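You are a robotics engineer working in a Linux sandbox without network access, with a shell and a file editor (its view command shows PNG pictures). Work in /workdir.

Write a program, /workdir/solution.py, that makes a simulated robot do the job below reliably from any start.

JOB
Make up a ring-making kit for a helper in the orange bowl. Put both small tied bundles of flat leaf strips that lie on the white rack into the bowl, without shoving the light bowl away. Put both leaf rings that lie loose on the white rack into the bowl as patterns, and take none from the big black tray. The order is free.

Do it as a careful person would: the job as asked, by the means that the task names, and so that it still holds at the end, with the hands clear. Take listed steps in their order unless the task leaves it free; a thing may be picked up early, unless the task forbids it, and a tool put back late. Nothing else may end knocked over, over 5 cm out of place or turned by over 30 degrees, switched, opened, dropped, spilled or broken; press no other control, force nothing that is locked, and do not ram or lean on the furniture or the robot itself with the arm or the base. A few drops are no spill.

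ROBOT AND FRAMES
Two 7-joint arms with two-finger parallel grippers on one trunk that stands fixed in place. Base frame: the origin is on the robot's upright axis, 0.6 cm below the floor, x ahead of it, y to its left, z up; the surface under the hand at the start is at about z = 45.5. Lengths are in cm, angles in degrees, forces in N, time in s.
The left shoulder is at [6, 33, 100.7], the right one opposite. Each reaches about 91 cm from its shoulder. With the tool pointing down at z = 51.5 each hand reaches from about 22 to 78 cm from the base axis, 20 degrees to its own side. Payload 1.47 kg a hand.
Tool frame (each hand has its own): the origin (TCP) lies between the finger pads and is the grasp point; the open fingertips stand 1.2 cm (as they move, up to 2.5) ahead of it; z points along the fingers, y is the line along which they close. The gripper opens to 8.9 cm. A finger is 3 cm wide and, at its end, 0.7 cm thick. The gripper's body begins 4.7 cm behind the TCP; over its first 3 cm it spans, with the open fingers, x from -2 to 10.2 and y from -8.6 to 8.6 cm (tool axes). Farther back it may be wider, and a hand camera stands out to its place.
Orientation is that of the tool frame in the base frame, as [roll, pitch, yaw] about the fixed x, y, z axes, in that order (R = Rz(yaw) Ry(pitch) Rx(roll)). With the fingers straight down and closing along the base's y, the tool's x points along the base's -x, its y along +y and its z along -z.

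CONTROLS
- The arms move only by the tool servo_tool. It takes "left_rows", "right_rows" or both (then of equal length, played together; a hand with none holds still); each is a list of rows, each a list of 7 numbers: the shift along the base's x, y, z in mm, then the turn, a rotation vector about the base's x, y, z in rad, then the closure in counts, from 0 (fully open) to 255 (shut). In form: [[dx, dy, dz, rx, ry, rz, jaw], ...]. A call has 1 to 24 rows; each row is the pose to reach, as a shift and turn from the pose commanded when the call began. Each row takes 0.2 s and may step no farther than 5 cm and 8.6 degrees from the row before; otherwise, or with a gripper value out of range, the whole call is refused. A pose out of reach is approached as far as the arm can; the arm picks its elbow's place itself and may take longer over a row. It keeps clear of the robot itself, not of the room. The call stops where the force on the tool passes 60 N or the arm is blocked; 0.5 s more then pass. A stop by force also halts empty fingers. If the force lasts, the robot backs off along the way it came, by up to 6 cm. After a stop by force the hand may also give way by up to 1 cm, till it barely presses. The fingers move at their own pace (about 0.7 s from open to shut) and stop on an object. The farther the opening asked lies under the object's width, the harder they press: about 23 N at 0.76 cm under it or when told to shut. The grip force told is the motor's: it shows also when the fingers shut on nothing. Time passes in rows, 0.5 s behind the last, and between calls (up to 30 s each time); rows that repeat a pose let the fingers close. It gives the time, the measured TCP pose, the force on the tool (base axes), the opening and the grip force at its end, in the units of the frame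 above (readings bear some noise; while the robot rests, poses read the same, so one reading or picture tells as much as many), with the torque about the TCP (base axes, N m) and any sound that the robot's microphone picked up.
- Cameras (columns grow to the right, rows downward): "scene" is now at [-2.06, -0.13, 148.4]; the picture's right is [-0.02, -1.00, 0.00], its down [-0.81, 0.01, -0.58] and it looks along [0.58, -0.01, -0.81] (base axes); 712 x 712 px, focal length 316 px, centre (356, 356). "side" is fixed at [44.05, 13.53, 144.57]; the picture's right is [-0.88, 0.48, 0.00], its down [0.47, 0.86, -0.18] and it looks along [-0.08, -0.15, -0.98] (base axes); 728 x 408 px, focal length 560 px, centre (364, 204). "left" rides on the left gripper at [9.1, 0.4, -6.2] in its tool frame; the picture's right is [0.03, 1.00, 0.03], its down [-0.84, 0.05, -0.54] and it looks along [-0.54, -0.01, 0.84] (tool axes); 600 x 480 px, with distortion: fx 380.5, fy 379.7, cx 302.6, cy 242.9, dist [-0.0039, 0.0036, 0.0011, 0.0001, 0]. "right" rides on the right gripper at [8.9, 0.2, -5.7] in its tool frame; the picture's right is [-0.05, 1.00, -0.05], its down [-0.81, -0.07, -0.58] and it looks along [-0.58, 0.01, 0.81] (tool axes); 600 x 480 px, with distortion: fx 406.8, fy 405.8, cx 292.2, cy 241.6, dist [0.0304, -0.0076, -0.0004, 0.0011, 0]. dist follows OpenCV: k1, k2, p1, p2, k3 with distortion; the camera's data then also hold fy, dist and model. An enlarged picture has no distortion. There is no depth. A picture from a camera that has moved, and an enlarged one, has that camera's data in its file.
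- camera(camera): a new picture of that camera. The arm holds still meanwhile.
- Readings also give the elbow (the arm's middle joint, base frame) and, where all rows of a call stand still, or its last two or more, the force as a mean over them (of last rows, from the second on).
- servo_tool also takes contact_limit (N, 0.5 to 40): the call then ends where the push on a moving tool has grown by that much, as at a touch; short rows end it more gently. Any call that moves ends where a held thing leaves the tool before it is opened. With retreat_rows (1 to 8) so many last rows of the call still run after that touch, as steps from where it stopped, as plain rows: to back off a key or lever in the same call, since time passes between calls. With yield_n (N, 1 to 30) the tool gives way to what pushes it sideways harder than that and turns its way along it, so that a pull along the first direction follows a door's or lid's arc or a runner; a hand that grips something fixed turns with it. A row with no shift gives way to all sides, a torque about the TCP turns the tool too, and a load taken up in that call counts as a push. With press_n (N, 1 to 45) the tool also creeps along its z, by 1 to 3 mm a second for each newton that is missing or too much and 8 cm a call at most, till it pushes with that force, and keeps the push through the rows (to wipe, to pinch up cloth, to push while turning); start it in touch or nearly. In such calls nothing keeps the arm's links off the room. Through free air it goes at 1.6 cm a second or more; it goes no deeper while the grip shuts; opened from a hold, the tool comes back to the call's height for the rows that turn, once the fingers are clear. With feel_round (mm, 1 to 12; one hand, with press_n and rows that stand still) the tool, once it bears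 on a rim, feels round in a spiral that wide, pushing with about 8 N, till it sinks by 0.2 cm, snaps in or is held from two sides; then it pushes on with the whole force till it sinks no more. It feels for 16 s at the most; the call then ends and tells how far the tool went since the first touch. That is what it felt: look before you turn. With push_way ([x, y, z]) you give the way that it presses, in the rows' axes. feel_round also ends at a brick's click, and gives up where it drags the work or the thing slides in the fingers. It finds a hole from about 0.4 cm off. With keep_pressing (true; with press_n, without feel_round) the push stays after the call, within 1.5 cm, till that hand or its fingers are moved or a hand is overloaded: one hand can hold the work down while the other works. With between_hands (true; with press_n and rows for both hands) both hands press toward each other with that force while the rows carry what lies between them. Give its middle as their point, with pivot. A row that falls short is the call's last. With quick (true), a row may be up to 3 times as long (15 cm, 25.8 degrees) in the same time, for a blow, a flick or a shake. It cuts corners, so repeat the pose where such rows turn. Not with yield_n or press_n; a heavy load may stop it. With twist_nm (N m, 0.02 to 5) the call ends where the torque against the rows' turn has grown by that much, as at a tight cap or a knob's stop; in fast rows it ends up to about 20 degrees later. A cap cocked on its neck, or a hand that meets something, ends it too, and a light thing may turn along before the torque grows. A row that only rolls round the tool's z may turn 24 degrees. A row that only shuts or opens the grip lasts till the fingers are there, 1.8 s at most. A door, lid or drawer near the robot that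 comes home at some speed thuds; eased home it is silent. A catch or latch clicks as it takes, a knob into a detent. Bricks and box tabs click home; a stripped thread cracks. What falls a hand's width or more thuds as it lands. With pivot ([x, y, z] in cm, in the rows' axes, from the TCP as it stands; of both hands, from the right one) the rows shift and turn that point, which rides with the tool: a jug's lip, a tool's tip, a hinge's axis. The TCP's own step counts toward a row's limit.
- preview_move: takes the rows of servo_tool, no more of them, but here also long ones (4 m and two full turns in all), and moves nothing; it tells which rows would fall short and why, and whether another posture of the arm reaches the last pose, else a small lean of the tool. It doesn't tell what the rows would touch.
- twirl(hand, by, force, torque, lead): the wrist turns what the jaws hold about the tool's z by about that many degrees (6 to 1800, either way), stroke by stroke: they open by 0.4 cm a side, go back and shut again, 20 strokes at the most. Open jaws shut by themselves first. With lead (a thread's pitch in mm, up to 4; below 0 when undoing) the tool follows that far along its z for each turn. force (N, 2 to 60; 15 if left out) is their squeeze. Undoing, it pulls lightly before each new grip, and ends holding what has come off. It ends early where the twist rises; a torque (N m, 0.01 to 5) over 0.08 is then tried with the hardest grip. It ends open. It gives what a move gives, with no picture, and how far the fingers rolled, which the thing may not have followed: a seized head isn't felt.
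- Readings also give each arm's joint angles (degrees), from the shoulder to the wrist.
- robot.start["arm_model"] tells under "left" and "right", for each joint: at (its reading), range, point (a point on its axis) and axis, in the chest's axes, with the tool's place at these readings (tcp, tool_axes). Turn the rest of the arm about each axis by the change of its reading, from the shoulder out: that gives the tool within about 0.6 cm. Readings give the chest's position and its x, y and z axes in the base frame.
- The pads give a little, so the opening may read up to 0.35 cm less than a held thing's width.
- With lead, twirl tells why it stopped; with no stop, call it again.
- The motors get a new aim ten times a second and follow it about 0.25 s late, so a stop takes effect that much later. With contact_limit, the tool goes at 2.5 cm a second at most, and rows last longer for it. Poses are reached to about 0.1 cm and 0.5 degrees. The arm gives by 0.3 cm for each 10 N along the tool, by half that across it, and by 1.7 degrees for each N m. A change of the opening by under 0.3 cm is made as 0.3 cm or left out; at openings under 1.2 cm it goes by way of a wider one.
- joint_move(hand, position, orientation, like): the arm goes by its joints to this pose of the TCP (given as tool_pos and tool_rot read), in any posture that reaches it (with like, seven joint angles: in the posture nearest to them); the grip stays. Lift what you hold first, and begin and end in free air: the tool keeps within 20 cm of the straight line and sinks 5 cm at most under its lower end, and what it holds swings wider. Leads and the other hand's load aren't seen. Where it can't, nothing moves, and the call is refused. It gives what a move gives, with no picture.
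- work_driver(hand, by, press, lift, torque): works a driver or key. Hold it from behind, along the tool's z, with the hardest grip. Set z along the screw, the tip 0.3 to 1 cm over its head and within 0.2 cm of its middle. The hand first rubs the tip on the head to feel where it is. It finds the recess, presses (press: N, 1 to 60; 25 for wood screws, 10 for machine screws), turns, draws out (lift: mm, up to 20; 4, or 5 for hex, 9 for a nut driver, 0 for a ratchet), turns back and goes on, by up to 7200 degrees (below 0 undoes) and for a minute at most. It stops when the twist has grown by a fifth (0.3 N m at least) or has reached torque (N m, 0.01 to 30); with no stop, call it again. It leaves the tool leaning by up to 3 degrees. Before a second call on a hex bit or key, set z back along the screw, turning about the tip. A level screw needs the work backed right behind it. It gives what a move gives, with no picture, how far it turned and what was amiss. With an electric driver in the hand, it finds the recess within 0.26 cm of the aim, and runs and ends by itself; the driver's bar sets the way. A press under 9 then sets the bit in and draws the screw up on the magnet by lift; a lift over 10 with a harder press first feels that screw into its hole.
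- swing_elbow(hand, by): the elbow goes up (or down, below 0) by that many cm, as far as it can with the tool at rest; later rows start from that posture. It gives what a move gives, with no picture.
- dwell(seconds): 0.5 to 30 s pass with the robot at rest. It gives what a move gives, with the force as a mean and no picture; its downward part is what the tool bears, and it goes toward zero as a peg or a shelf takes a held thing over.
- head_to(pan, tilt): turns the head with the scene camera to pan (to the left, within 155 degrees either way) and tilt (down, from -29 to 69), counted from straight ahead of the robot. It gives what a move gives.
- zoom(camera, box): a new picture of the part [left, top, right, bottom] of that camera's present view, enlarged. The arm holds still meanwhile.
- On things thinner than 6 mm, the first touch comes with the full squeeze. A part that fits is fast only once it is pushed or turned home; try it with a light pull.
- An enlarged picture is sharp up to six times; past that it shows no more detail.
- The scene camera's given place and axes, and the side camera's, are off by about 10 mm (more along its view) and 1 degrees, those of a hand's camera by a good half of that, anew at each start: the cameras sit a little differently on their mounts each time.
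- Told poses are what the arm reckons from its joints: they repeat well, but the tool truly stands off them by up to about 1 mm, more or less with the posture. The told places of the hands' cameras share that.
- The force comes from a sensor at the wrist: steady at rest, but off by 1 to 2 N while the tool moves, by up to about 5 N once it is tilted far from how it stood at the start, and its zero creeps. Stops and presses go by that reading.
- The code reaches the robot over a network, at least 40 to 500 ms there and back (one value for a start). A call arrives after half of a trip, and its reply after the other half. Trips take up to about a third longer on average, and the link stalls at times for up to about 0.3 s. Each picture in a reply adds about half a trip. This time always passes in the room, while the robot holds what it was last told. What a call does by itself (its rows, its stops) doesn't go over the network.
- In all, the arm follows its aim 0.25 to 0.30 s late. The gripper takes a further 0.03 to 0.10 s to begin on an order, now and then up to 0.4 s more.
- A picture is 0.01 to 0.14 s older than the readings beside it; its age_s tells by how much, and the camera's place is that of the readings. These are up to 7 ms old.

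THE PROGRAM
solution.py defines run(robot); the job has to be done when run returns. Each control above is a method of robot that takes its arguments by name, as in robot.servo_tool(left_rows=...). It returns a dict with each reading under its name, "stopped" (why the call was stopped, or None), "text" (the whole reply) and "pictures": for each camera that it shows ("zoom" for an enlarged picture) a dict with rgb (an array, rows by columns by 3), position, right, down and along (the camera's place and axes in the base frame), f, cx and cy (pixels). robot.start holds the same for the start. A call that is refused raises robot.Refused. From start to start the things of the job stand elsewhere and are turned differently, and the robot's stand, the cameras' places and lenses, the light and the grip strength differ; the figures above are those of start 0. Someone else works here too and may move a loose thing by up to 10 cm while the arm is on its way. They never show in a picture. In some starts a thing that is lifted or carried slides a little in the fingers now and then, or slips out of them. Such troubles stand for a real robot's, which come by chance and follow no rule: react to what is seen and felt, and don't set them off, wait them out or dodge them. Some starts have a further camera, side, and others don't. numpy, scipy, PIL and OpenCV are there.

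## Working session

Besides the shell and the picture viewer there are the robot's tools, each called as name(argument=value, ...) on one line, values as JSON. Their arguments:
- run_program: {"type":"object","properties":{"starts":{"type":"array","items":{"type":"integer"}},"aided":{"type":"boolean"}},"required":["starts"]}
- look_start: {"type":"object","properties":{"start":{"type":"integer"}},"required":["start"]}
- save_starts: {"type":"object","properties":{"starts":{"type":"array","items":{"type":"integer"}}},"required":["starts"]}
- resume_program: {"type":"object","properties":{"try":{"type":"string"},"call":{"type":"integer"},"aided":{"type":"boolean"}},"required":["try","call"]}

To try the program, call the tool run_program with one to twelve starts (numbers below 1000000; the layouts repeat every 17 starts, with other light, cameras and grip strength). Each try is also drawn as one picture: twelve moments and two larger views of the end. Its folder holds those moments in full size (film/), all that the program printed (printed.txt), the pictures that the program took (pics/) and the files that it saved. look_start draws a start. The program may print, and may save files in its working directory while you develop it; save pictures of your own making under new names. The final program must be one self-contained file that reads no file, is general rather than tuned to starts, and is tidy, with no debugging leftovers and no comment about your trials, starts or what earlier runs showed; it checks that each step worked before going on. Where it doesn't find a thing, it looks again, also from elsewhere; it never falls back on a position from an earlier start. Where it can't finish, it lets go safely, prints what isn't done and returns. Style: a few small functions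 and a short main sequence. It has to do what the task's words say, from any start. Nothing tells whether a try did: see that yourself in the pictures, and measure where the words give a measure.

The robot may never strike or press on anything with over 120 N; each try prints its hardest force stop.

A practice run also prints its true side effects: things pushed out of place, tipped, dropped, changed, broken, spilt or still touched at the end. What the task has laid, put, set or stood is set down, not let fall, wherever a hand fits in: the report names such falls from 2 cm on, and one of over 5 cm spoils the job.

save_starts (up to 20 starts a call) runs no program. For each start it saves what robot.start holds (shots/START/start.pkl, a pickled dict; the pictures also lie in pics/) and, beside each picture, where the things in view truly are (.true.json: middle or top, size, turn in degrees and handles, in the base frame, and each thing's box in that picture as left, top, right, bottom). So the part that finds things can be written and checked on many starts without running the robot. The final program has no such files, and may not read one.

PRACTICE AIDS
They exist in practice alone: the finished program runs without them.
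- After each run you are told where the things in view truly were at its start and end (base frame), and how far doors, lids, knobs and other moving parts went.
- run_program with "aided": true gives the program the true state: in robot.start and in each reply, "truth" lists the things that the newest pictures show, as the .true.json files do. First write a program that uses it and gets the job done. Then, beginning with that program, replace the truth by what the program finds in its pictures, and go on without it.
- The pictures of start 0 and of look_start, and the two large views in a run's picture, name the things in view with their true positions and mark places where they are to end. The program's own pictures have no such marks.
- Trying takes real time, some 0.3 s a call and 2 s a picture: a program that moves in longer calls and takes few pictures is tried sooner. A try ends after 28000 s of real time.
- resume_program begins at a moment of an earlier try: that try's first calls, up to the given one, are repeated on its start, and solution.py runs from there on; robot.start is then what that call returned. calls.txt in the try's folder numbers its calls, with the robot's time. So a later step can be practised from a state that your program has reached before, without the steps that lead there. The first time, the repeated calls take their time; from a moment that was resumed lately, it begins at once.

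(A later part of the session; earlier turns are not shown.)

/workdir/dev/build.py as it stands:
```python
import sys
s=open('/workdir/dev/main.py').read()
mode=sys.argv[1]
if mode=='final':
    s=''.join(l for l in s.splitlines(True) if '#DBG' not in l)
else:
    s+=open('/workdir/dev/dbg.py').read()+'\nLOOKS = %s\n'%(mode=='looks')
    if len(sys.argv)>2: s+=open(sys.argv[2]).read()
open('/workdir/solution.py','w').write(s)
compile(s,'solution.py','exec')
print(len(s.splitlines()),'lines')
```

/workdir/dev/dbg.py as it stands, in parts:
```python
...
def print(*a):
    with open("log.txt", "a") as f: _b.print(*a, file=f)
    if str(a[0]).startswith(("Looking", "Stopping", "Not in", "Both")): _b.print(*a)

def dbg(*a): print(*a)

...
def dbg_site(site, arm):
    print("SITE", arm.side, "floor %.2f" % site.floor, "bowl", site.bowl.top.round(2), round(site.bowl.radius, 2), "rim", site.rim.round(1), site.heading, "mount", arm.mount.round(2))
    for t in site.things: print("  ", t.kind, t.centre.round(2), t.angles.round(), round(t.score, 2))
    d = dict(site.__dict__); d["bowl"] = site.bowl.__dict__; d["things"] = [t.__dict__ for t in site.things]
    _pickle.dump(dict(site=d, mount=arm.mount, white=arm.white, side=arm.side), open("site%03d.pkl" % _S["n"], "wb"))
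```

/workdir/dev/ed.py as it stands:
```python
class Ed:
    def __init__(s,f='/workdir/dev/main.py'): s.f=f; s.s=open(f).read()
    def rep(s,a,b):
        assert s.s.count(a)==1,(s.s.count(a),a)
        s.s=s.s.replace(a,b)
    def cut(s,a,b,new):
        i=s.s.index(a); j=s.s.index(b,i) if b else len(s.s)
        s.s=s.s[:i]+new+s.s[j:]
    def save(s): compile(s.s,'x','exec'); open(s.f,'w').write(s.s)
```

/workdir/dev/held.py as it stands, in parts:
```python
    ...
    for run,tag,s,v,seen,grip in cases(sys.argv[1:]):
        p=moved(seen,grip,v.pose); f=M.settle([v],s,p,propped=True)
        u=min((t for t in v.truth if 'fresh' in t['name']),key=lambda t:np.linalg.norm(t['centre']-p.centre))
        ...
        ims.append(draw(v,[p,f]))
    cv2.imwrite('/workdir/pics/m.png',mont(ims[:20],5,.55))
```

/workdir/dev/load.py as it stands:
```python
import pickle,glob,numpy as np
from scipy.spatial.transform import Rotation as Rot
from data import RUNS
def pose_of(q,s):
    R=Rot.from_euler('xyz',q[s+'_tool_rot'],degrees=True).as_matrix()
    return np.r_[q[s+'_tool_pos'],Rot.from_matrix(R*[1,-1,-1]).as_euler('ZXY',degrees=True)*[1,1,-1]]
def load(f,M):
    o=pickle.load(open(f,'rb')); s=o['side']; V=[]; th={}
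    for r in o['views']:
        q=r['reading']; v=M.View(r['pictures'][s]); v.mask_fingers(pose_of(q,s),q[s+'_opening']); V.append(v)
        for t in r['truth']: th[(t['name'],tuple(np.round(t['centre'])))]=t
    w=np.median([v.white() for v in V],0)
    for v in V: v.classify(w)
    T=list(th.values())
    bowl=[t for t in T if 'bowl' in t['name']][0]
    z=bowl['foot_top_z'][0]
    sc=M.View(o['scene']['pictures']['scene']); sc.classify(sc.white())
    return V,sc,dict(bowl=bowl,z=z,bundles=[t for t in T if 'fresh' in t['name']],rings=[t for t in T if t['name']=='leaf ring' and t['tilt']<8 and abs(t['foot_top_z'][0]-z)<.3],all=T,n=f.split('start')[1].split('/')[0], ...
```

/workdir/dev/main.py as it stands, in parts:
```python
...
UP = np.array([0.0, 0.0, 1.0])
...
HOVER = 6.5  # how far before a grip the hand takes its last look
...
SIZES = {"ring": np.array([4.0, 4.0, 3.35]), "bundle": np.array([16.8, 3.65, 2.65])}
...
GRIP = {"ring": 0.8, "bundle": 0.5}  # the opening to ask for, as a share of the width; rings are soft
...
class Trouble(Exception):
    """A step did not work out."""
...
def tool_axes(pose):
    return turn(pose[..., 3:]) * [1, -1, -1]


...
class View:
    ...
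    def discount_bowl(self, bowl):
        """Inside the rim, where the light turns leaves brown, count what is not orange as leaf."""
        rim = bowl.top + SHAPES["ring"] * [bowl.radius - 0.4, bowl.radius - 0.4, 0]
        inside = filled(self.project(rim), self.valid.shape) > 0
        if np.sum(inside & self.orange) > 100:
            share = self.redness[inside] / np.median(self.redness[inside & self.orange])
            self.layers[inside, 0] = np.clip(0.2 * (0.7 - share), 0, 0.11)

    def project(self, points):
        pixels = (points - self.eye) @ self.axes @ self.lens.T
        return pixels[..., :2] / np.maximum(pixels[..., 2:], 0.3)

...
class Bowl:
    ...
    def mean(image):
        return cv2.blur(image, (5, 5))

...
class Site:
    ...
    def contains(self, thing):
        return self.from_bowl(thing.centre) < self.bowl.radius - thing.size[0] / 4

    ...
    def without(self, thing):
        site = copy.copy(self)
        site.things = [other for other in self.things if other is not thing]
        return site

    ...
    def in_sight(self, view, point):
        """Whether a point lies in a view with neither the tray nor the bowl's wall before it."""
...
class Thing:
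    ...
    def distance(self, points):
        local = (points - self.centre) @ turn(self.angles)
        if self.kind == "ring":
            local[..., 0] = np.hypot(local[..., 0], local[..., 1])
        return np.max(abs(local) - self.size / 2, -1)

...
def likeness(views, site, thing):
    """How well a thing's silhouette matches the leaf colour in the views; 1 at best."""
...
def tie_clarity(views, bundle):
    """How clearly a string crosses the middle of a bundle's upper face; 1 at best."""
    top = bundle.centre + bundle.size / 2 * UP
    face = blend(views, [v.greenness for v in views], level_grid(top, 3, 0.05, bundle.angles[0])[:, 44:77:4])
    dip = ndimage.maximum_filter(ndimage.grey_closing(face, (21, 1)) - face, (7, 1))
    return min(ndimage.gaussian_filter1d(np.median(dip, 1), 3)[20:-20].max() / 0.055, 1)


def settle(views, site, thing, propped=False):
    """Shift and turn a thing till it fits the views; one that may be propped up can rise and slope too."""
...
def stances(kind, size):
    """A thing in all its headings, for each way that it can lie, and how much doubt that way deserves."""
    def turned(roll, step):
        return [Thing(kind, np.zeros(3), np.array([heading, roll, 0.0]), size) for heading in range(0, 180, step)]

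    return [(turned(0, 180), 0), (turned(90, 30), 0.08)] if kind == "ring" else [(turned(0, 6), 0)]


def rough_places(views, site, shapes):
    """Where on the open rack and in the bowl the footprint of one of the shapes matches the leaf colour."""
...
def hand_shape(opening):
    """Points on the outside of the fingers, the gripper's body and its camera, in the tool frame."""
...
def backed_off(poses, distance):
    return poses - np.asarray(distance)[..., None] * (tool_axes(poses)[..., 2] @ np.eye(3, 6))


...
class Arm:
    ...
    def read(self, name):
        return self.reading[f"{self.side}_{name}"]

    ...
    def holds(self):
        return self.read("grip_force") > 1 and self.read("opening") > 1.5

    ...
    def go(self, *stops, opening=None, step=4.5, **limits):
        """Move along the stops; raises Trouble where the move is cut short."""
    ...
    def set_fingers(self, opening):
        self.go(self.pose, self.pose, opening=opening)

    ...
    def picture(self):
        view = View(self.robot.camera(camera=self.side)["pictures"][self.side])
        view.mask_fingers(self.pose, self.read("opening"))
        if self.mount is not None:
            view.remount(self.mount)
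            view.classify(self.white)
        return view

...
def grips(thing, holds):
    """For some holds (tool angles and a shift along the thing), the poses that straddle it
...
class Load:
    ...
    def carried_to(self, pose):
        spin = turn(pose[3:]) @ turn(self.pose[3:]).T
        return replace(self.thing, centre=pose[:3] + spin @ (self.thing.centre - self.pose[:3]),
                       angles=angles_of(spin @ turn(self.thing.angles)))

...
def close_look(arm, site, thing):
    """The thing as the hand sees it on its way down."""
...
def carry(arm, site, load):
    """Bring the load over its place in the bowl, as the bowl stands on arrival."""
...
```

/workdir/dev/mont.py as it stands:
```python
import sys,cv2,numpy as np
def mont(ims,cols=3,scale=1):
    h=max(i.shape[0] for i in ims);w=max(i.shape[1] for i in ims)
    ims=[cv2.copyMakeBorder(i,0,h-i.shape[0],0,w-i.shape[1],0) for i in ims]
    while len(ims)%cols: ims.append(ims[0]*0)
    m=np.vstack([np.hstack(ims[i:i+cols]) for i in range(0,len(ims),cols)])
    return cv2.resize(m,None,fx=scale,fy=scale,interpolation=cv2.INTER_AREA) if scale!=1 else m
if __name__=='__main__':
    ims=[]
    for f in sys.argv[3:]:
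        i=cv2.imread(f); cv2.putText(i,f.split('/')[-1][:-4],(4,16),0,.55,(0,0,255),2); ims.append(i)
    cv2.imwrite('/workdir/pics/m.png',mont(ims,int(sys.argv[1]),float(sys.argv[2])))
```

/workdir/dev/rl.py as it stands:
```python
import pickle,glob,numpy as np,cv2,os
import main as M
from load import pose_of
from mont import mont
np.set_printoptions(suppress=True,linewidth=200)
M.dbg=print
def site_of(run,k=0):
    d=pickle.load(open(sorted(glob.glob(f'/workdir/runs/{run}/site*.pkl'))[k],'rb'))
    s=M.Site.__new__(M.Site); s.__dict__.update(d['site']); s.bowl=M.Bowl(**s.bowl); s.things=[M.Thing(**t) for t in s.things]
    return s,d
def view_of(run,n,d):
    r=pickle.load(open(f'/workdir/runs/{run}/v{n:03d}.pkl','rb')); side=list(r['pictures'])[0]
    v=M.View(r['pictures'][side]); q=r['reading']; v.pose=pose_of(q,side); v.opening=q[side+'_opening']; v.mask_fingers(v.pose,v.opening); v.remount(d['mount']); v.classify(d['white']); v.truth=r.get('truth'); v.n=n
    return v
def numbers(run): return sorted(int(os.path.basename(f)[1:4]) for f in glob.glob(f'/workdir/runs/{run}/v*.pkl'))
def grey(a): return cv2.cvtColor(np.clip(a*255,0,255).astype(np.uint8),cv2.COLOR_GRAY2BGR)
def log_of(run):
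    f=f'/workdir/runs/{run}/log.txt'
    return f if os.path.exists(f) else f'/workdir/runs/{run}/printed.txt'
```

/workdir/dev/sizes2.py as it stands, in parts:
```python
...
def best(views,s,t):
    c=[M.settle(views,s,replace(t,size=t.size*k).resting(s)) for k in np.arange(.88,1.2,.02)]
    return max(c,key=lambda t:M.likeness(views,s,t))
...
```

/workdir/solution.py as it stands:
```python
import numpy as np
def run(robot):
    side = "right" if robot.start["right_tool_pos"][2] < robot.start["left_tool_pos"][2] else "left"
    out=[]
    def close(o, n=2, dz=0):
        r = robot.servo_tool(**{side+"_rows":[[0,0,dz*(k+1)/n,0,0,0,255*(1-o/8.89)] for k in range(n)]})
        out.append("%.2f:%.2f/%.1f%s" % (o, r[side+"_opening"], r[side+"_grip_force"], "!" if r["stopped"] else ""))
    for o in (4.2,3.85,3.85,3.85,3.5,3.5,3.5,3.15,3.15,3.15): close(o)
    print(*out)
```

```bash
cd /workdir/dev; grep -h "body" ../runs/*/log.txt ../runs/*/printed.txt | cut -c1-260 | sort -u | head -20; python3 - <<'EOF'
from rl import *; import re
rows=[]
for run in sorted(os.listdir('/workdir/runs')):
    if not os.path.exists(log_of(run)): continue
    for l in open(log_of(run)):
        m=re.match(r'  #(\d+) t\d+ ([lr]) \[(.*?)\] err (\S+) (\[.*?\])',l)
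        if m:
            p=np.array(m[3].split(),float)
            if len(p)<6: continue
            P=p[:3]+M.hand_shape(5)@M.tool_axes(p).T; r=np.hypot(P[:,0],P[:,1]); i=r.argmin()
            rows.append((r[i].round(1),run,m[1],m[2],p,P[i].round(),m[4],m[5]))
for r in sorted(rows,key=lambda r:r[0])[:28]: print(*r)
EOF
cat clouds.py | head -50; cat fake.py
```

```text
  #128 t228 l [ 25.4  39.9  64.5 -96.5  12.9  21.6] err 2.36 [-18  44 -28 158 -77 -38 -69] F [0.3, -0.9, 0.6] open 8.88 0.0 stopped in row 7 (left hand): the arm was blocked (arm near the robot's body); the commanded pose is now the measured one
  #76 t133 r [ 29.6   3.4  53.3 175.4  -3.  -18. ] err 4.77 [ 90  54 -22 134  -2 -12 -95] F [-0.1, -0.8, -0.4] open 5.0 0.1 stopped in row 2 (right hand): the arm was blocked (arm near the robot's body); the commanded pose is now the measured one
Looking again: stopped in row 2 (right hand): the arm was blocked (arm near the robot's body); the commanded pose is now the measured one
Looking again: stopped in row 7 (left hand): the arm was blocked (arm near the robot's body); the commanded pose is now the measured one
preview left hand would fall short: row 10, 11, 12, 13 (row 10: the arm would meet the robot's body; short by 1.5 cm and 4.0 degrees; another posture of the arm reaches the last pose)
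preview left hand would fall short: row 10, 11, 12, 13 (row 10: the arm would meet the robot's body; short by 2.0 cm and 6.0 degrees; another posture of the arm reaches the last pose)
preview left hand would fall short: row 12, 13, 14, 15, 16, 17, 18 (row 12: the arm would meet the robot's body; short by 1.5 cm and 3.0 degrees; another posture of the arm reaches the last pose)
preview left hand would fall short: row 12, 13, 14, 15, 16, 17, 18 (row 12: the arm would meet the robot's body; short by 1.7 cm and 3.0 degrees; another posture of the arm reaches the last pose)
preview left hand would fall short: row 13, 14, 15, 16, 17, 18 (row 13: the arm would meet the robot's body; short by 2.4 cm and 5.0 degrees; another posture of the arm reaches the last pose)
preview left hand would fall short: row 9, 10, 11, 12, 13 (row 9: the arm would meet the robot's body; short by 2.8 cm and 8.0 degrees; no clear posture reaches the last pose from here; it does with the tool 
preview left hand would fall short: row 9, 10, 11, 12, 13 (row 9: the arm would meet the robot's body; short by 3.1 cm and 8.0 degrees; no clear posture reaches the last pose from here; it does with the tool 
preview left hand would fall short: row 9, 10, 11, 12, 13 (row 9: the arm would meet the robot's body; short by 3.5 cm and 9.0 degrees; no clear posture reaches the last pose from here; it does with the tool 
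preview right hand would fall short: row 12, 13, 14, 15, 16, 17, 18 (row 12: the arm would meet the robot's body; short by 0.4 cm and 1.0 degrees; no clear posture reaches the last pose from here; it does wit
preview right hand would fall short: row 9, 10, 11, 12 (row 9: the arm would meet the robot's body; short by 0.9 cm and 2.0 degrees; no clear posture reaches the last pose from here; it does with the tool tur
11.2 016_start26 77 r [ 24.9   2.7  67.7 175.5  -2.9 -18.1] [11.  2. 74.] 7.17 [ 94  48 -24 138  -2 -10 -95]
13.9 014_start25 106 l [  28.5    4.6   55.9 -170.7  -18.   -24. ] [14.  0. 78.] 0.07 [ 49  53  11 124 -77  39 -43]
13.9 016_start26 74 r [ 27.6   3.1  59.4 175.4  -3.  -18. ] [14.  2. 66.] 0.17 [ 92  51 -23 136  -1 -11 -96]
16.0 014_start25 112 l [  30.6    6.4   51.9 -170.6  -18.   -24.2] [16.  2. 74.] 0.01 [ 48  60   7 119 -83  36 -40]
16.0 016_start26 76 r [ 29.6   3.4  53.3 175.4  -3.  -18. ] [16.  2. 60.] 4.77 [ 90  54 -22 134  -2 -12 -95]
16.9 014_start25 108 l [  31.3    7.1   50.2 -170.7  -18.   -24. ] [17.  3. 72.] 0.03 [ 48  63   6 117 -85  35 -39]
18.2 014_start22 90 r [ 30.8  -5.1  54.2 175.8  12.  -12. ] [18. -1. 62.] 0.12 [  77   57  -19  131  -10    1 -102]
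18.4 016_start32 125 r [ 29.9  -8.   68.7 182.4  -3.1 -12.2] [17. -7. 77.] 0.03 [  66   23   -9  159   24  -12 -147]
18.9 016_start32 86 r [ 29.9  -9.   68.7 181.7  -5.9 -12.1] [17. -9. 77.] 0.04 [  60   23  -10  162    6  -17 -135]
19.5 014_start25 111 l [  33.6    9.3   44.6 -170.6  -18.   -24.3] [19.  5. 67.] 0.01 [ 47  73   2 108 -90  32 -36]
19.5 016_start32 110 r [ 31.2  -7.6  60.7 182.3  -3.  -12. ] [18. -7. 69.] 0.05 [  50   44    6  148   28  -24 -156]
19.6 014_start25 110 l [  33.6    9.3   44.6 -170.7  -18.   -24. ] [19.  5. 67.] 0.06 [ 47  73   2 108 -90  32 -36]
19.6 016_start32 71 r [ 31.1  -8.1  60.8 181.3  -6.  -12. ] [18. -8. 69.] 0.09 [  53   44   -3  151    8  -28 -136]
19.8 014_start22 96 r [ 32.3  -6.5  49.  176.1  11.8 -11.9] [20. -2. 56.] 0.03 [  73   67  -18  124  -13   -4 -100]
19.9 014_start22 92 r [ 32.4  -6.6  48.  175.8  12.  -12. ] [20. -2. 55.] 0.06 [  72   69  -17  122  -11   -4 -101]
19.9 016_start32 124 r [ 31.7  -7.5  60.1 182.4  -3.1 -12.2] [19. -7. 68.] 0.05 [  54   45    0  148   18  -24 -146]
20.0 016_start32 118 r [ 31.8  -7.5  59.7 182.4  -3.  -12.2] [19. -7. 68.] 0.08 [  53   46    1  147   20  -24 -148]
20.1 016_start32 85 r [ 31.6  -8.1  60.4 181.7  -5.9 -12.1] [19. -8. 68.] 0.05 [  54   45   -5  150    4  -28 -134]
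20.2 016_start32 79 r [ 31.7  -8.   59.7 181.7  -5.9 -12.1] [19. -8. 68.] 0.03 [  52   46   -3  149    7  -28 -137]
20.5 016_start32 116 r [ 32.4  -7.3  56.9 182.4  -3.  -12.3] [19. -7. 65.] 0.08 [  51   52    1  143   19  -26 -148]
20.6 016_start32 77 r [ 32.3  -7.7  57.2 181.6  -5.8 -12.2] [19. -7. 65.] 0.13 [  51   53   -2  145    7  -30 -138]
21.0 016_start32 73 r [ 32.8  -7.5  54.5 181.3  -6.  -12. ] [20. -7. 63.] 0.10 [  51   58   -3  140    5  -31 -136]
21.0 016_start32 112 r [ 33.   -7.2  54.4 182.3  -3.  -12. ] [20. -6. 62.] 0.06 [  48   58    5  138   24  -28 -154]
21.0 016_start32 119 r [ 33.   -7.2  54.4 182.4  -3.  -12.3] [20. -6. 62.] 0.08 [  50   58    2  138   19  -28 -149]
21.1 016_start32 80 r [ 32.9  -7.4  54.7 181.6  -5.8 -12.2] [20. -7. 63.] 0.07 [  51   58   -3  140    5  -31 -136]
21.3 016_start32 123 r [ 33.4  -7.   52.2 182.4  -3.1 -12.2] [20. -6. 60.] 0.06 [  50   62    1  134   17  -28 -147]
21.4 014_start22 95 r [ 33.7  -8.1  41.8 176.1  11.8 -11.9] [21. -4. 49.] 0.01 [  69   81  -17  112  -12   -6 -100]
21.5 014_start22 94 r [ 33.8  -8.   41.8 175.8  12.  -12. ] [21. -4. 49.] 0.08 [  69   81  -17  113  -12   -6 -100]
"""Cache sites and point clouds of all recorded surveys."""
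import main as M; from main import *; from load import *; import rl,pickle,os,glob
from multiprocessing import Pool
cv2.setNumThreads(1)
M.dbg=lambda *a:0
os.makedirs('/workdir/cache',exist_ok=True)
def one(job):
    kind,f=job; name=f.split('/')[-2] if kind=='old' else f
    out=f'/workdir/cache/{name}.pkl'
    if os.path.exists(out): return
    if kind=='old':
        V,sc,T=load(f,M); b=spot_bowl(sc,49); rim,h=spot_tray(sc,b); e=mount_error(V)
        for v in V: v.remount(e)
        s=Site(V,b,rim,h)
    else:
        s,d=rl.site_of(f); n=int(sorted(glob.glob(f'/workdir/runs/{f}/site*.pkl'))[0][-7:-4])
        V=[rl.view_of(f,k,d) for k in rl.numbers(f) if n-21<k<=n and k>3]
    p,v=point_cloud(V,s.floor)
    pickle.dump((s,p,v),open(out,'wb'))
jobs=[('old',f) for f in RUNS]+[('new',os.path.basename(r)) for r in sorted(glob.glob('/workdir/runs/*')) if glob.glob(r+"/site*.pkl") and "015_" not in r]
with Pool(2) as p: p.map(one,jobs,1)
"""Dry run of the planners on cached sites."""
import main as M; from main import *; import time,sys,pickle,glob
from multiprocessing import Pool
cv2.setNumThreads(1); np.set_printoptions(suppress=True,linewidth=200)
class R:
    start={}
    def preview_move(s,**k): return {'text':'ok'}
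def put(arm,p,op=8.8): arm.reading={arm.side+'_tool_pos':p[:3],arm.side+'_tool_rot':Rotation.from_matrix(tool_axes(p)).as_euler('xyz',degrees=True),arm.side+'_opening':op}
def plan_next(arm,site,out):
    loose = sorted((t for t in site.things if not site.contains(t)),key=lambda t: site.from_bowl(t.centre) * (-1 if t.kind == "ring" else 1))
    for kind,act,t in itertools.product(SIZES,(0,1),loose):
        with contextlib.suppress(OutOfReach):
            if t.kind==kind:
                if act==0: return t,*plan_grip(arm,site.without(t),t)
                p,st,sh=plan_drag(arm,site.without(t),t); out.append(f' DRAG {sh.round(1)} {(p[:3]-t.centre).round(1)} {p[3]}'); t.centre=t.centre+sh; return plan_next(arm,site,out)
    raise OutOfReach('none')
def one(f):
    M.dbg=lambda *a:0
    s,p,v=pickle.load(open(f,'rb')); s.room=s.CELL*ndimage.distance_transform_edt(~s.map_tall(p,v))
    arms=[Arm(R(),'left'),Arm(R(),'right')]; survey=outlooks(s.bowl,s.heading)
    arms.sort(key=lambda arm: max(np.linalg.norm(aim - arm.shoulder) for _, aim, _ in survey[-2:])); arm=arms[0]
    out=[f'== {f.split("/")[-1][:-4]} {arm.side}']
    for k in range(4):
        put(arm,np.r_[s.bowl.top+20*UP,bearing(s.bowl.top-arm.shoulder)-100*arm.sign,0,20]); t=time.time()
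        try:
            th,hold,op,stops=plan_next(arm,s,out); s.things.remove(th); ld=Load(th,grips(th,hold[None])[0][0])
            c=s.clearance(backed_off(ld.pose,[0,2,4,6.5]),hand_shape(op)).min()
            put(arm,raised(ld.pose,ld.pose[2]+carrying_lift(s,th)),th.size[1]); pose,stops,slot=plan_release(arm,s,ld)
            if th.kind=='bundle' and slot.centre[2]-s.bowl.top[2]>.25:
                sl,co=zip(*bundle_slots(s,th,0)); low=[x for x in sl if x.centre[2]-s.bowl.top[2]<.25]
                if low:
                    P=np.r_[ld.poses_for(low,0),ld.poses_for(low,(0,18,0))]; sh=hand_shape(th.size[1]+.7); cl=s.clearance(P,sh)
                    s0=copy.copy(s); s0.things=[]; s1=copy.copy(s); s1.room=s.room+20
                    for i in np.argsort(-cl)[:3]: out.append(f'      low {len(low)}: dz {(2*low)[i].centre[2]-s.bowl.top[2]:.1f} clear {cl[i]:.1f} nothings {s0.clearance(P[i:i+1],sh)[0]:.1f} notall {s1.clearance(P[i:i+1],sh)[0]:.1f} tw {arm.twist(P[i]):.0f} strain {arm.strain(P[i]):.1f} from {arm.twist(arm.pose):.0f}')
                else: out.append('      no low slot')
                out.append('      '+str([(x.kind[0],(x.centre-s.bowl.top).round(1)[:2].tolist(),round(x.angles[0])) for x in s.things if s.contains(x)])+f' toward {bearing(s.bowl.top - arm.shoulder) - 100 * arm.sign:.0f}')
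            c2=s.clearance(pose[None],hand_shape(th.size[1]+.7))[0]; s.things.append(slot)
            out.append(f' {th.kind[0]} {hold[1:].round(1)} c {c:.1f} s {arm.strain(ld.pose):.1f} -> {pose[4:].round()} c {c2:.1f} tw {arm.twist(pose):.0f} dz {slot.centre[2]-s.bowl.top[2]:.1f} z {stops[1][2]-s.floor:.0f} {time.time()-t:.0f}s')
        except Trouble as x: out.append(str(x))
    print('\n'.join(out),flush=True)
with Pool(2) as p: p.map(one,[f for f in sorted(glob.glob('/workdir/cache/*.pkl')) if f.split('start')[1][:-4] in sys.argv[1:]],1)
```

```bash
cd /workdir/dev; cp main.py main_v3.py; python3 - <<'EOF'
from ed import Ed
e=Ed()
e.rep('''GRIP = {"ring": 0.8, "bundle": 0.5}  # the opening to ask for, as a share of the width; rings are soft
''','''# Rings are soft and crush: the openings to try, as shares of the width, and the push in N for sliding a thing.
GRIPS, PRESS = {"ring": (0.89, 0.85), "bundle": (0.5,)}, {"ring": 2, "bundle": 5}
''')
e.rep('''FULL_OPENING = 8.89
''','''FULL_OPENING, TRUNK_RADIUS = 8.89, 17.0
''')
e.rep('''                       *(thing.distance(points) + 0.6 for thing in self.things)], axis=(0, 2))''',
'''                       np.linalg.norm(points[..., :2], axis=-1) - TRUNK_RADIUS,
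                       *(thing.distance(points) + 0.6 for thing in self.things)], axis=(0, 2))''')
e.rep('''    """How well a thing's silhouette matches the leaf colour in the views; 1 at best."""
    points, total, weight = thing.points(), 0, 0
''','''    """How well a thing's silhouette, which lies just within its bounds, matches the leaf colour; 1 at best."""
    points, total, weight = replace(thing, size=0.95 * thing.size).points(), 0, 0
''')
e.cut('def settle(','def stances(','''def settle(views, site, thing, freely=False):
    """Shift and turn a thing till it fits the views. Freely, a ring can also grow and a bundle rise and slope."""
    def changed(step):
        x, y, spin, rise, slope = np.r_[step, 0, 0][:5]
        size = thing.size
        if thing.kind == "ring":
            size = size * np.clip(1 + rise / 8, 0.93, 1.17)
            rise = (size[2] - thing.size[2]) / 2
        return replace(thing, centre=thing.centre + [x, y, rise], size=size,
                       angles=thing.angles + np.array([spin, 0, slope]) * 100 / size[0])

    free = 3 if not freely else 4 if thing.kind == "ring" else 5
    fit = minimize(lambda step: -likeness(views, site, changed(step)), np.zeros(free), method="Nelder-Mead",
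                   options={"initial_simplex": 0.2 * free * (np.eye(free + 1, free) - 0.2),
                            "xatol": 0.05, "fatol": 0.003, "maxfev": 10 * free ** 2})
    return replace(changed(fit.x), score=-fit.fun)


''')
e.cut('def find_things(','        for thing in sorted(fitted','''def fits(views, site, guess):
    """The things that a rough guess may be: a ring of some size, or a tied bundle that lies flat or propped up."""
    if guess.kind == "ring":
        yield settle(views, site, guess, freely=True)
        return
    for propped in (False, True):
        guess = settle(views, site, replace(guess, centre=guess.centre + propped * UP), freely=propped)
        guess.score = guess.score * tie_clarity(views, guess) - 0.05 * propped
        yield guess
        if guess.score > 0.75:
            return


def find_things(views, site):
    """The bundles and rings on the open rack and in the bowl, the surest of each kind first."""
    def apart(thing):
        return all(other.distance(thing.centre) > 0.8 for other in found)

    found = []
    for kind in ("bundle", "ring"):
        fitted = []
        for shapes, doubt in stances(kind, SIZES[kind] * site.bowl.radius / 10):
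            for guess in filter(apart, rough_places(views, site, shapes)):
                clear = [view for view in views if site.in_sight(view, guess.centre)]
                if len(clear) >= 2:
                    fitted += [replace(thing, score=thing.score - doubt) for thing in fits(clear, site, guess)]
''')
e.rep('''        return self.read("grip_force") > 1 and self.read("opening") > 1.5
''','''        """Whether the fingers bear on a thing. A ring's push is faint and unsteady, so they feel a few times."""
        for _ in range(3):
            if self.read("grip_force") > 0.35:
                return self.read("opening") > 1.5
            self.reading = self.robot.dwell(seconds=0.5)
        return False
''')
e.rep('''    def withdraw(self, z):''','''    def squeeze(self, opening):
        """Close the fingers, and once more if the first touch halts them."""
        for _ in range(2):
            with contextlib.suppress(Trouble):
                return self.set_fingers(opening)

    def withdraw(self, z):''')
e.cut('''    with contextlib.suppress(Trouble):
        arm.set_fingers(seen.size[1] * GRIP''','''    if thing.kind == "bundle" and arm.read("opening") <''','''    for share in GRIPS[thing.kind]:
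        arm.squeeze(share * thing.size[1])
        if arm.holds() and arm.read("opening") < opening - 0.5:
            break
        arm.set_fingers(opening)
    else:
        raise Trouble(f"the fingers got no proper hold of the {thing.kind}")
''')
e.rep('''    arm.go(*6 * [pose], press_n=5)
    arm.go(arm.pose + np.r_[shift, 0, 0, 0], step=0.5, press_n=5)''','''    arm.go(*6 * [pose], press_n=PRESS[thing.kind])
    arm.go(arm.pose + np.r_[shift, 0, 0, 0], step=0.5, press_n=PRESS[thing.kind])''')
e.cut('''    expected = load.carried_to(arm.pose)''','''def carry(''','''    if not arm.holds():
        raise Trouble(f"the {load.thing.kind} has left the fingers")
    if load.thing.kind == "bundle":
        expected = load.carried_to(arm.pose)
        seen = settle([view], site, expected, freely=True)
        dbg("   hold", round(seen.score, 2), (seen.centre - expected.centre).round(1), (seen.angles - expected.angles).round()) #DBG
        if seen.score < 0.5 or abs(seen.angles[2] - expected.angles[2]) > 15:
            raise Trouble("the bundle has shifted in the fingers")


''')
e.rep('propped=thing.kind == "bundle")','freely=thing.kind == "bundle")')
e.save()
EOF
sed -i 's/propped=True/freely=True/' held.py
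sed -i 's/t.angles.round(), round(t.score, 2))/t.angles.round(), round(t.score, 2), t.size.round(2))/' dbg.py
cat > redetect.py <<'EOF'
"""Re-run the detection on all recorded surveys."""
from rl import *; import re,sys,time
from multiprocessing import Pool
cv2.setNumThreads(1)
def one(job):
    run,k=job; weak=[]; M.dbg=lambda *a: weak.append('%s%.2f'%(a[1][0],a[4])) if 'weak' in a[0] else 0
    s,d=site_of(run,k); n=int(sorted(glob.glob(f'/workdir/runs/{run}/site*.pkl'))[k][-7:-4])
    vs=[view_of(run,i,d) for i in numbers(run) if n-23<i<=n and i>3][-11:]
    for v in vs: v.discount_bowl(s.bowl)
    s.things=[]; t0=time.time(); found=M.find_things(vs,s); out=[]
    tr=[u for v in vs for u in v.truth or [] if u['name'] in('leaf ring','fresh strip bundle')]
    for t in found:
        if not tr: out.append('%s %.2f'%(t.kind[0],t.score)); continue
        u=min([u for u in tr if t.kind in u['name']],key=lambda u:np.linalg.norm(u['centre']-t.centre)); err=np.linalg.norm((u['centre']-t.centre)[:2])
        out.append('%s%s %.2f e%.1f'%('FALSE ' if err>1.5 else '',t.kind[0]+('B' if s.contains(t) else '')+('S' if t.angles[1] else ''),t.score,err)+(' %.3f'%(t.size[0]/np.mean(u['size'][:2])) if t.kind=='ring' else ''))
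    return f'{run} {k} {time.time()-t0:.0f}s '+' | '.join(out)+'  weak '+' '.join(weak)
if __name__=='__main__':
    jobs=[(r,k) for r in sorted(os.listdir('/workdir/runs')) if r.startswith(tuple(sys.argv[1:])) for k in range(min(3,len(glob.glob(f'/workdir/runs/{r}/site*.pkl'))))]
    for r in Pool(2).imap(one,jobs): print(r,flush=True)
EOF
OMP_NUM_THREADS=1 timeout 560 python3 redetect.py 014 016
```

```text
014_start21 0 2s b 0.93 e0.0 | b 0.88 e0.0 | r 0.87 e0.1 0.987 | r 0.82 e0.2 0.992  weak r0.51
014_start22 0 2s b 0.92 e0.1 | b 0.86 e0.1 | r 0.86 e0.1 0.968 | r 0.76 e0.1 0.961  weak r0.46 r0.46 r0.46
014_start23 0 2s b 0.92 e0.0 | b 0.89 e0.0 | r 0.88 e0.0 0.986 | r 0.84 e0.1 0.981  weak r0.46 r0.46
014_start25 0 2s b 0.93 e0.2 | b 0.89 e0.1 | r 0.89 e0.2 0.984 | r 0.83 e0.2 0.979  weak r0.48 r0.47 r0.47
014_start25 1 2s b 0.93 e0.2 | b 0.81 e0.1 | rB 0.77 e0.2 0.954 | rB 0.76 e0.3 0.978  weak r0.55 r0.49 r0.47 r0.46
014_start27 0 2s b 0.92 e0.1 | b 0.88 e0.1 | r 0.84 e0.1 0.983 | r 0.80 e0.1 0.994  weak 
014_start30 0 2s b 0.91 e0.2 | b 0.89 e0.2 | r 0.88 e0.3 1.000 | r 0.82 e0.2 1.006  weak r0.49
016_start17 0 1s b 0.94 e0.1 | b 0.87 e0.0 | r 0.85 e0.1 0.990 | r 0.84 e0.1 0.988  weak 
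016_start17 1 1s b 0.92 e0.0 | bB 0.83 e0.1 | rB 0.62 e0.2 0.998  weak 
016_start18 0 2s b 0.93 e0.1 | b 0.86 e0.2 | r 0.88 e0.1 0.990 | r 0.83 e0.1 1.000  weak 
016_start18 1 1s b 0.93 e0.1 | b 0.85 e0.1 | rB 0.74 e0.3 1.035 | rB 0.70 e0.1 1.086  weak r0.52 r0.47
016_start19 0 1s b 0.91 e0.1 | b 0.87 e0.1 | r 0.88 e0.1 0.994 | r 0.87 e0.1 0.995  weak 
016_start19 1 1s b 0.92 e0.1 | b 0.89 e0.1 | r 0.75 e0.1 0.992 | rS 0.72 e0.0 0.969  weak 
016_start19 2 1s b 0.91 e0.0 | b 0.88 e0.1 | r 0.70 e0.2 0.933 | rS 0.63 e0.1 1.012  weak 
016_start20 0 1s b 0.91 e0.2 | b 0.87 e0.1 | r 0.87 e0.2 0.996 | r 0.83 e0.2 0.998  weak 
016_start26 0 2s b 0.92 e0.1 | b 0.83 e0.1 | r 0.85 e0.2 0.985 | r 0.82 e0.1 0.994  weak 
016_start26 1 2s b 0.93 e0.1 | b 0.90 e0.3 | rB 0.79 e0.4 0.968 | rB 0.72 e0.1 0.983  weak 
016_start26 2 2s b 0.92 e0.1 | bB 0.82 e0.0 | rB 0.58 e0.1 1.001  weak r0.46
016_start28 0 2s b 0.91 e0.1 | b 0.86 e0.1 | r 0.88 e0.1 0.995 | r 0.86 e0.1 0.998  weak r0.51 r0.47
016_start29 0 1s b 0.91 e0.1 | b 0.82 e0.0 | r 0.87 e0.1 0.985 | r 0.87 e0.1 0.990  weak r0.47
016_start29 1 1s b 0.91 e0.1 | b 0.87 e0.1 | rB 0.71 e0.0 1.002  weak r0.54 r0.47 r0.47
016_start31 0 2s b 0.91 e0.1 | b 0.88 e0.1 | r 0.90 e0.2 0.980 | r 0.87 e0.2 1.000  weak 
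016_start32 0 2s b 0.90 e0.1 | b 0.82 e0.1 | r 0.87 e0.2 0.981 | r 0.82 e0.1 0.995  weak r0.47
016_start32 1 2s b 0.89 e0.1 | b 0.82 e0.1 | rB 0.87 e0.1 0.977 | rB 0.86 e0.1 0.974  weak 
016_start32 2 1s b 0.90 e0.1 | b 0.80 e0.2 | rB 0.87 e0.0 0.977 | rB 0.85 e0.0 0.977  weak r0.46
016_start33 0 2s b 0.92 e0.0 | b 0.91 e0.0 | r 0.90 e0.1 0.992 | r 0.77 e0.1 0.987  weak r0.48
```

```bash
cd /workdir/dev; cat ../runs/016*/log.txt | grep -o "open 8.8[0-9] [0-9.]*" | awk '{print $3}' | sort | uniq -c; python3 held.py 014_start25 014_start22 016_start17 016_start18 016_start19 016_start29 016_start31 | cut -c1-200
```

```text
    176 0.0
    215 0.1
     18 0.2
014_start25 lifted 113 pred err [ 1.  -0.3  1.6] [9. 0. 0.] 0.54 | fit err [ 3.1 -1.   0.9] [2. 0. 4.] 0.77 0.77 | true 17.0 20 low 47.7 46.5 43.5
014_start25 over bowl 116 pred err [1.2 0.6 1.4] [ 46.  -0. -14.] -0.02 | fit err [ 0.8  1.2 -2.1] [ 41.  -0. -10.] 0.73 0.73 | true 54.0 34 low 48.0 45.0 44.2
014_start22 lifted 76 pred err [ 0.3 -0.1 -0.1] [176.  -0.  -0.] 0.71 | fit err [ 0.9 -0.2 -1. ] [176.  -0.  -1.] 0.82 0.82 | true 176.0 0 low 45.1 44.1 45.1
014_start22 over bowl 79 pred err [ 0.2 -0.1 -0.2] [177.  -0.  14.] 0.76 | fit err [ 0.7 -0.2 -1.2] [177.  -0.  14.] 0.89 0.89 | true 177.0 14 low 45.4 44.4 45.5
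014_start22 lifted 97 pred err [ 0.2 -0.2 -0.1] [176.  -0.   0.] 0.85 | fit err [ 0.3 -0.2 -0.3] [177.  -0.  -0.] 0.87 0.87 | true -3.0 1 low 45.2 44.9 45.1
014_start22 over bowl 100 pred err [ 0.1 -0.2 -0.1] [157. -12.  15.] 0.83 | fit err [-0.1 -0.2 -0.1] [158. -12.  15.] 0.89 0.89 | true -19.0 17 low 45.3 45.4 45.4
016_start17 lifted 78 pred err [0.2 0.1 0.1] [3. 0. 0.] 0.65 | fit err [-0.2 -0.1 -0.4] [3. 0. 2.] 0.85 0.85 | true -178.0 0 low 54.5 53.7 54.3
016_start17 over bowl 81 pred err [0.1 0.2 0.1] [ 57.  -0. -14.] 0.67 | fit err [-0.1 -0.2 -0. ] [ 58.  -0. -12.] 0.84 0.84 | true -123.0 15 low 54.8 55.1 54.6
016_start17 lifted 130 pred err [-0.   0.1  0. ] [ 9. -0. -0.] 0.75 | fit err [-0.3 -0.1 -0.4] [10. -0.  2.] 0.90 0.90 | true 9.0 2 low 54.4 53.8 54.4
016_start17 over bowl 135 pred err [-0.   0.1  0.6] [ 62.  -0. -15.] 0.70 | fit err [-0.2 -0.3  0.6] [ 61.  -0. -14.] 0.86 0.86 | true 63.0 14 low 70.8 70.9 70.1
016_start18 lifted 78 pred err [ 8.4  0.9 -0.2] [ 7. -0.  0.] 0.59 | fit err [ 6.9  0.7 -0.2] [ 6. -0.  5.] 0.70 0.70 | true 6.0 0 low 52.7 52.0 52.8
016_start18 over bowl 81 pred err [ 7.9  1.9 -2.2] [ 14.   0. -14.] 0.50 | fit err [ 7.1  1.7 -2. ] [ 14.   0. -11.] 0.64 0.64 | true 13.0 14 low 52.9 53.5 55.0
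016_start18 lifted 120 pred err [-0.7 -0.1 -0.1] [ 7. -0.  0.] 0.54 | fit err [-0.9 -0.3 -0.5] [ 6. -0.  4.] 0.57 0.57 | true 7.0 0 low 52.7 51.7 52.8
016_start18 over bowl 123 pred err [-0.7 -0.2 -0. ] [ 14.   0. -14.] 0.87 | fit err [-0.9 -0.3 -0. ] [ 14.   0. -13.] 0.90 0.90 | true 14.0 14 low 52.9 53.1 52.8
016_start18 lifted 142 pred err [-0.4 -0.1 -0.2] [171.   0.   0.] 0.82 | fit err [-0.1 -0.2 -0.1] [170.   0.  -4.] 0.88 0.88 | true -10.0 0 low 52.7 52.3 52.8
016_start18 over bowl 145 pred err [-0.4 -0.1 -0.1] [-176.   -6.   14.] 0.84 | fit err [-0.2 -0.2 -0.5] [-177.   -6.   15.] 0.92 0.92 | true 5.0 15 low 53.0 52.4 53.0
016_start19 lifted 268 pred err [-1.1 -0.  -0.3] [ 1.  0. -0.] 0.72 | fit err [-0.3 -0.  -0.5] [2. 0. 2.] 0.84 0.84 | true 1.0 3 low 52.0 51.6 52.1
016_start19 over bowl 271 pred err [-0.9  0.4  0. ] [-22.   0. -14.] 0.69 | fit err [-0.3  0.1 -0.5] [-21.   0. -12.] 0.85 0.85 | true -21.0 14 low 52.5 52.3 52.4
016_start19 lifted 290 pred err [-0.  -0.  -0.1] [8. 0. 0.] 0.73 | fit err [ 0.4 -0.1 -0.7] [ 8.  0. -3.] 0.91 0.91 | true 7.0 0 low 52.2 51.2 52.3
016_start19 over bowl 294 pred err [ 0.1  0.  -0.1] [163.   0.  14.] 0.68 | fit err [-0.5  0.1 -0.7] [161.   0.  11.] 0.90 0.90 | true 162.0 14 low 52.6 52.5 52.6
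016_start29 lifted 107 pred err [ 0.4 -0.1 -0.1] [168.   0.  -0.] 0.40 | fit err [ 0.6  0.2 -0.6] [168.   0.  -2.] 0.68 0.68 | true -12.0 0 low 52.9 52.1 53.0
016_start29 over bowl 110 pred err [ 0.5 -0.  -0.1] [-180.   -0.   14.] 0.61 | fit err [-0.   0.2 -0. ] [-179.   -0.   15.] 0.82 0.82 | true 0.0 14 low 53.1 52.9 53.2
016_start29 lifted 129 pred err [-0.2 -0.1 -0.1] [ 7.  0. -0.] 0.73 | fit err [ 0.2 -0.1 -0.4] [ 8.  0. -2.] 0.89 0.89 | true 6.0 0 low 52.9 52.3 52.9
016_start29 over bowl 133 pred err [ 0.1 -0.  -0. ] [165.  -0.  14.] 0.73 | fit err [-0.3 -0.1  0.2] [164.  -0.   8.] 0.88 0.88 | true 164.0 14 low 53.1 54.2 53.2
016_start31 lifted 78 pred err [-0.4  0.   0.1] [1. 0. 0.] 0.73 | fit err [-0.2 -0.1 -0.3] [-1.  0.  1.] 0.81 0.81 | true 0.0 3 low 53.8 53.2 53.6
016_start31 over bowl 81 pred err [-0.3 -0.   0.2] [ 13.   0. -14.] 0.85 | fit err [-0.6 -0.2 -0.1] [ 13.   0. -13.] 0.89 0.89 | true 13.0 14 low 54.1 53.8 53.8
016_start31 lifted 100 pred err [ 0.1 -0.1  0. ] [169.  -0.  -0.] 0.77 | fit err [-0.2 -0.2 -0.2] [169.  -0.  -0.] 0.89 0.89 | true -11.0 0 low 53.7 53.4 53.7
016_start31 over bowl 103 pred err [ 0.1 -0.2 -0. ] [177.  -6.  14.] 0.78 | fit err [-0.3 -0.2 -0.2] [177.  -6.  15.] 0.92 0.92 | true -1.0 15 low 54.1 53.8 54.1
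```

```bash
cd /workdir/dev; python3 - <<'EOF'
from rl import *
ims=[]
for run,ns in (('016_start18',(74,78,81,120,123)),('016_start26',(131,)),('016_start32',(78,117)),('016_start29',(107,))):
    s,d=site_of(run)
    for n in ns:
        v=view_of(run,n,d); im=v.rgb[...,::-1].copy(); im[v.valid==0]//=2; cv2.putText(im,f'{run} {n}',(10,30),0,1,(0,0,255),2); ims.append(im)
cv2.imwrite('/workdir/pics/m.png',mont(ims,3,.75))
EOF
```

```text
(no output)
```

View /workdir/pics/m.png

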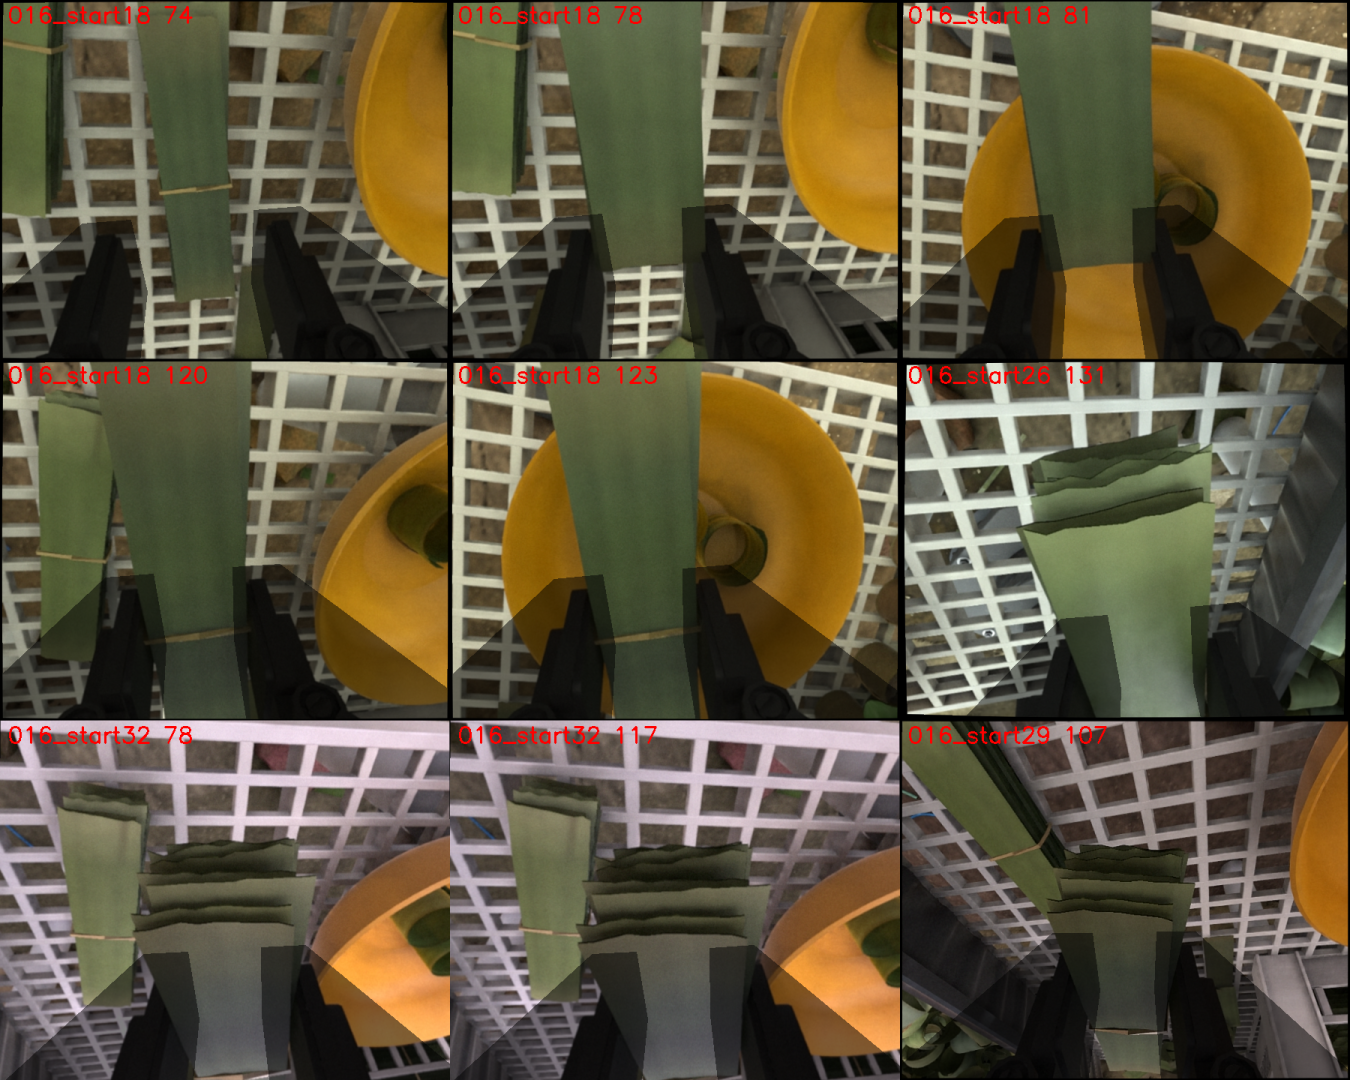

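```bash
cd /workdir/dev; python3 - <<'EOF'
from ed import Ed
e=Ed()
e.rep('''HOVER = 6.5  # how far before a grip the hand takes its last look''','''HOVER = 6.5  # how far before a grip the hand slows down''')
e.rep('''def stances(kind, size):''','''def refind(view, site, thing, freely=False):
    """A thing as one close view shows it. A bundle needs its string in the middle, if that is in the picture."""
    seen = settle([view], site, thing, freely)
    if thing.kind == "bundle" and view.project(seen.centre + seen.size / 2 * UP)[1] < 0.92 * len(view.rgb):
        seen.score *= tie_clarity([view], seen)
    return seen


def stances(kind, size):''')
e.rep('seen = settle([view], site.without(thing), thing)','seen = refind(view, site.without(thing), thing)')
e.rep('if seen.score < 0.45 or max(','if seen.score < 0.4 or max(')
e.rep('checking twice on the way down','checking on the way down')
e.rep('''    for distance, limits in ((HOVER, {}), (0, {"contact_limit": 4})):
        seen = close_look(arm, site, thing)
        arm.go(backed_off(grips(seen, hold[None])[0][0], distance), **limits)
''','''    for distance in (HOVER, HOVER / 2, 0):
        seen = close_look(arm, site, thing)
        arm.go(backed_off(grips(seen, hold[None])[0][0], distance), contact_limit=4)
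''')
e.rep('seen = settle([view], site, expected, freely=True)','seen = refind(view, site, expected, freely=True)')
e.rep('''        if seen.score < 0.5 or abs(seen.angles[2] - expected.angles[2]) > 15:''','''        shift, swing = np.linalg.norm([seen.centre - expected.centre, seen.angles - expected.angles], axis=1)
        if seen.score < 0.4 or shift > 2.2 or swing > 15:''')
e.rep('and that a bundle has not swung round in them','and that a bundle lies in them as planned')
e.save()
EOF
sed -i 's/f=M.settle(\[v\],s,p,freely=True)/f=M.refind(v,s,p,freely=True)/' held.py; python3 held.py 014_start25 016_start18 016_start29 016_start20 016_start28 016_start33 | cut -c1-200 | awk -F'|' '{print substr($1,1,28) $2}'; cd ..; python3 dev/build.py looks; python3 -c "import solution"
```

```text
014_start25 lifted 113 pred  fit err [ 3.1 -1.   0.9] [2. 0. 4.] 0.77 0.16 
014_start25 over bowl 116 pr fit err [ 0.8  1.2 -2.1] [ 41.  -0. -10.] 0.73 0.39 
016_start18 lifted 78 pred e fit err [ 6.9  0.7 -0.2] [ 6. -0.  5.] 0.70 0.70 
016_start18 over bowl 81 pre fit err [ 7.1  1.7 -2. ] [ 14.   0. -11.] 0.64 0.19 
016_start18 lifted 120 pred  fit err [-0.9 -0.3 -0.5] [ 6. -0.  4.] 0.57 0.57 
016_start18 over bowl 123 pr fit err [-0.9 -0.3 -0. ] [ 14.   0. -13.] 0.90 0.90 
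016_start18 lifted 142 pred  fit err [-0.1 -0.2 -0.1] [170.   0.  -4.] 0.88 0.88 
016_start18 over bowl 145 pr fit err [-0.2 -0.2 -0.5] [-177.   -6.   15.] 0.92 0.92 
016_start29 lifted 107 pred  fit err [ 0.6  0.2 -0.6] [168.   0.  -2.] 0.68 0.68 
016_start29 over bowl 110 pr fit err [-0.   0.2 -0. ] [-179.   -0.   15.] 0.82 0.82 
016_start29 lifted 129 pred  fit err [ 0.2 -0.1 -0.4] [ 8.  0. -2.] 0.89 0.89 
016_start29 over bowl 133 pr fit err [-0.3 -0.1  0.2] [164.  -0.   8.] 0.88 0.88 
016_start20 lifted 80 pred e fit err [-0.2 -0.  -0.5] [ 2.  0. -1.] 0.81 0.81 
016_start20 over bowl 83 pre fit err [-0.3 -0.3 -0.4] [ 28.   0. -14.] 0.85 0.85 
016_start20 lifted 102 pred  fit err [-0.1 -0.1 -0.6] [174.  -0.  -1.] 0.88 0.88 
016_start20 over bowl 107 pr fit err [-0.2 -0.2 -0. ] [-141.   -0.   11.] 0.86 0.86 
016_start28 lifted 78 pred e fit err [-0.3  0.1 -0.2] [165.   0.  -0.] 0.83 0.83 
016_start28 over bowl 81 pre fit err [-0.3  0.  -0.2] [167.  -0.  14.] 0.86 0.86 
016_start28 lifted 100 pred  fit err [-0.2 -0.  -0.2] [173.   0.   0.] 0.89 0.89 
016_start28 over bowl 103 pr fit err [-0.2  0.2 -0.4] [173. -12.  14.] 0.94 0.94 
016_start33 lifted 79 pred e fit err [ 0.2  0.3 -0.5] [ 2.  0. -3.] 0.71 0.71 
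016_start33 over bowl 82 pre fit err [ 0.   0.3 -0.3] [ 30.  -0. -13.] 0.79 0.76 
016_start33 lifted 101 pred  fit err [-0.3 -0.  -0.1] [176.  -0.  -0.] 0.92 0.92 
016_start33 over bowl 104 pr fit err [-0.4 -0.1 -0.2] [-152.   -0.   12.] 0.92 0.92 
1185 lines
```

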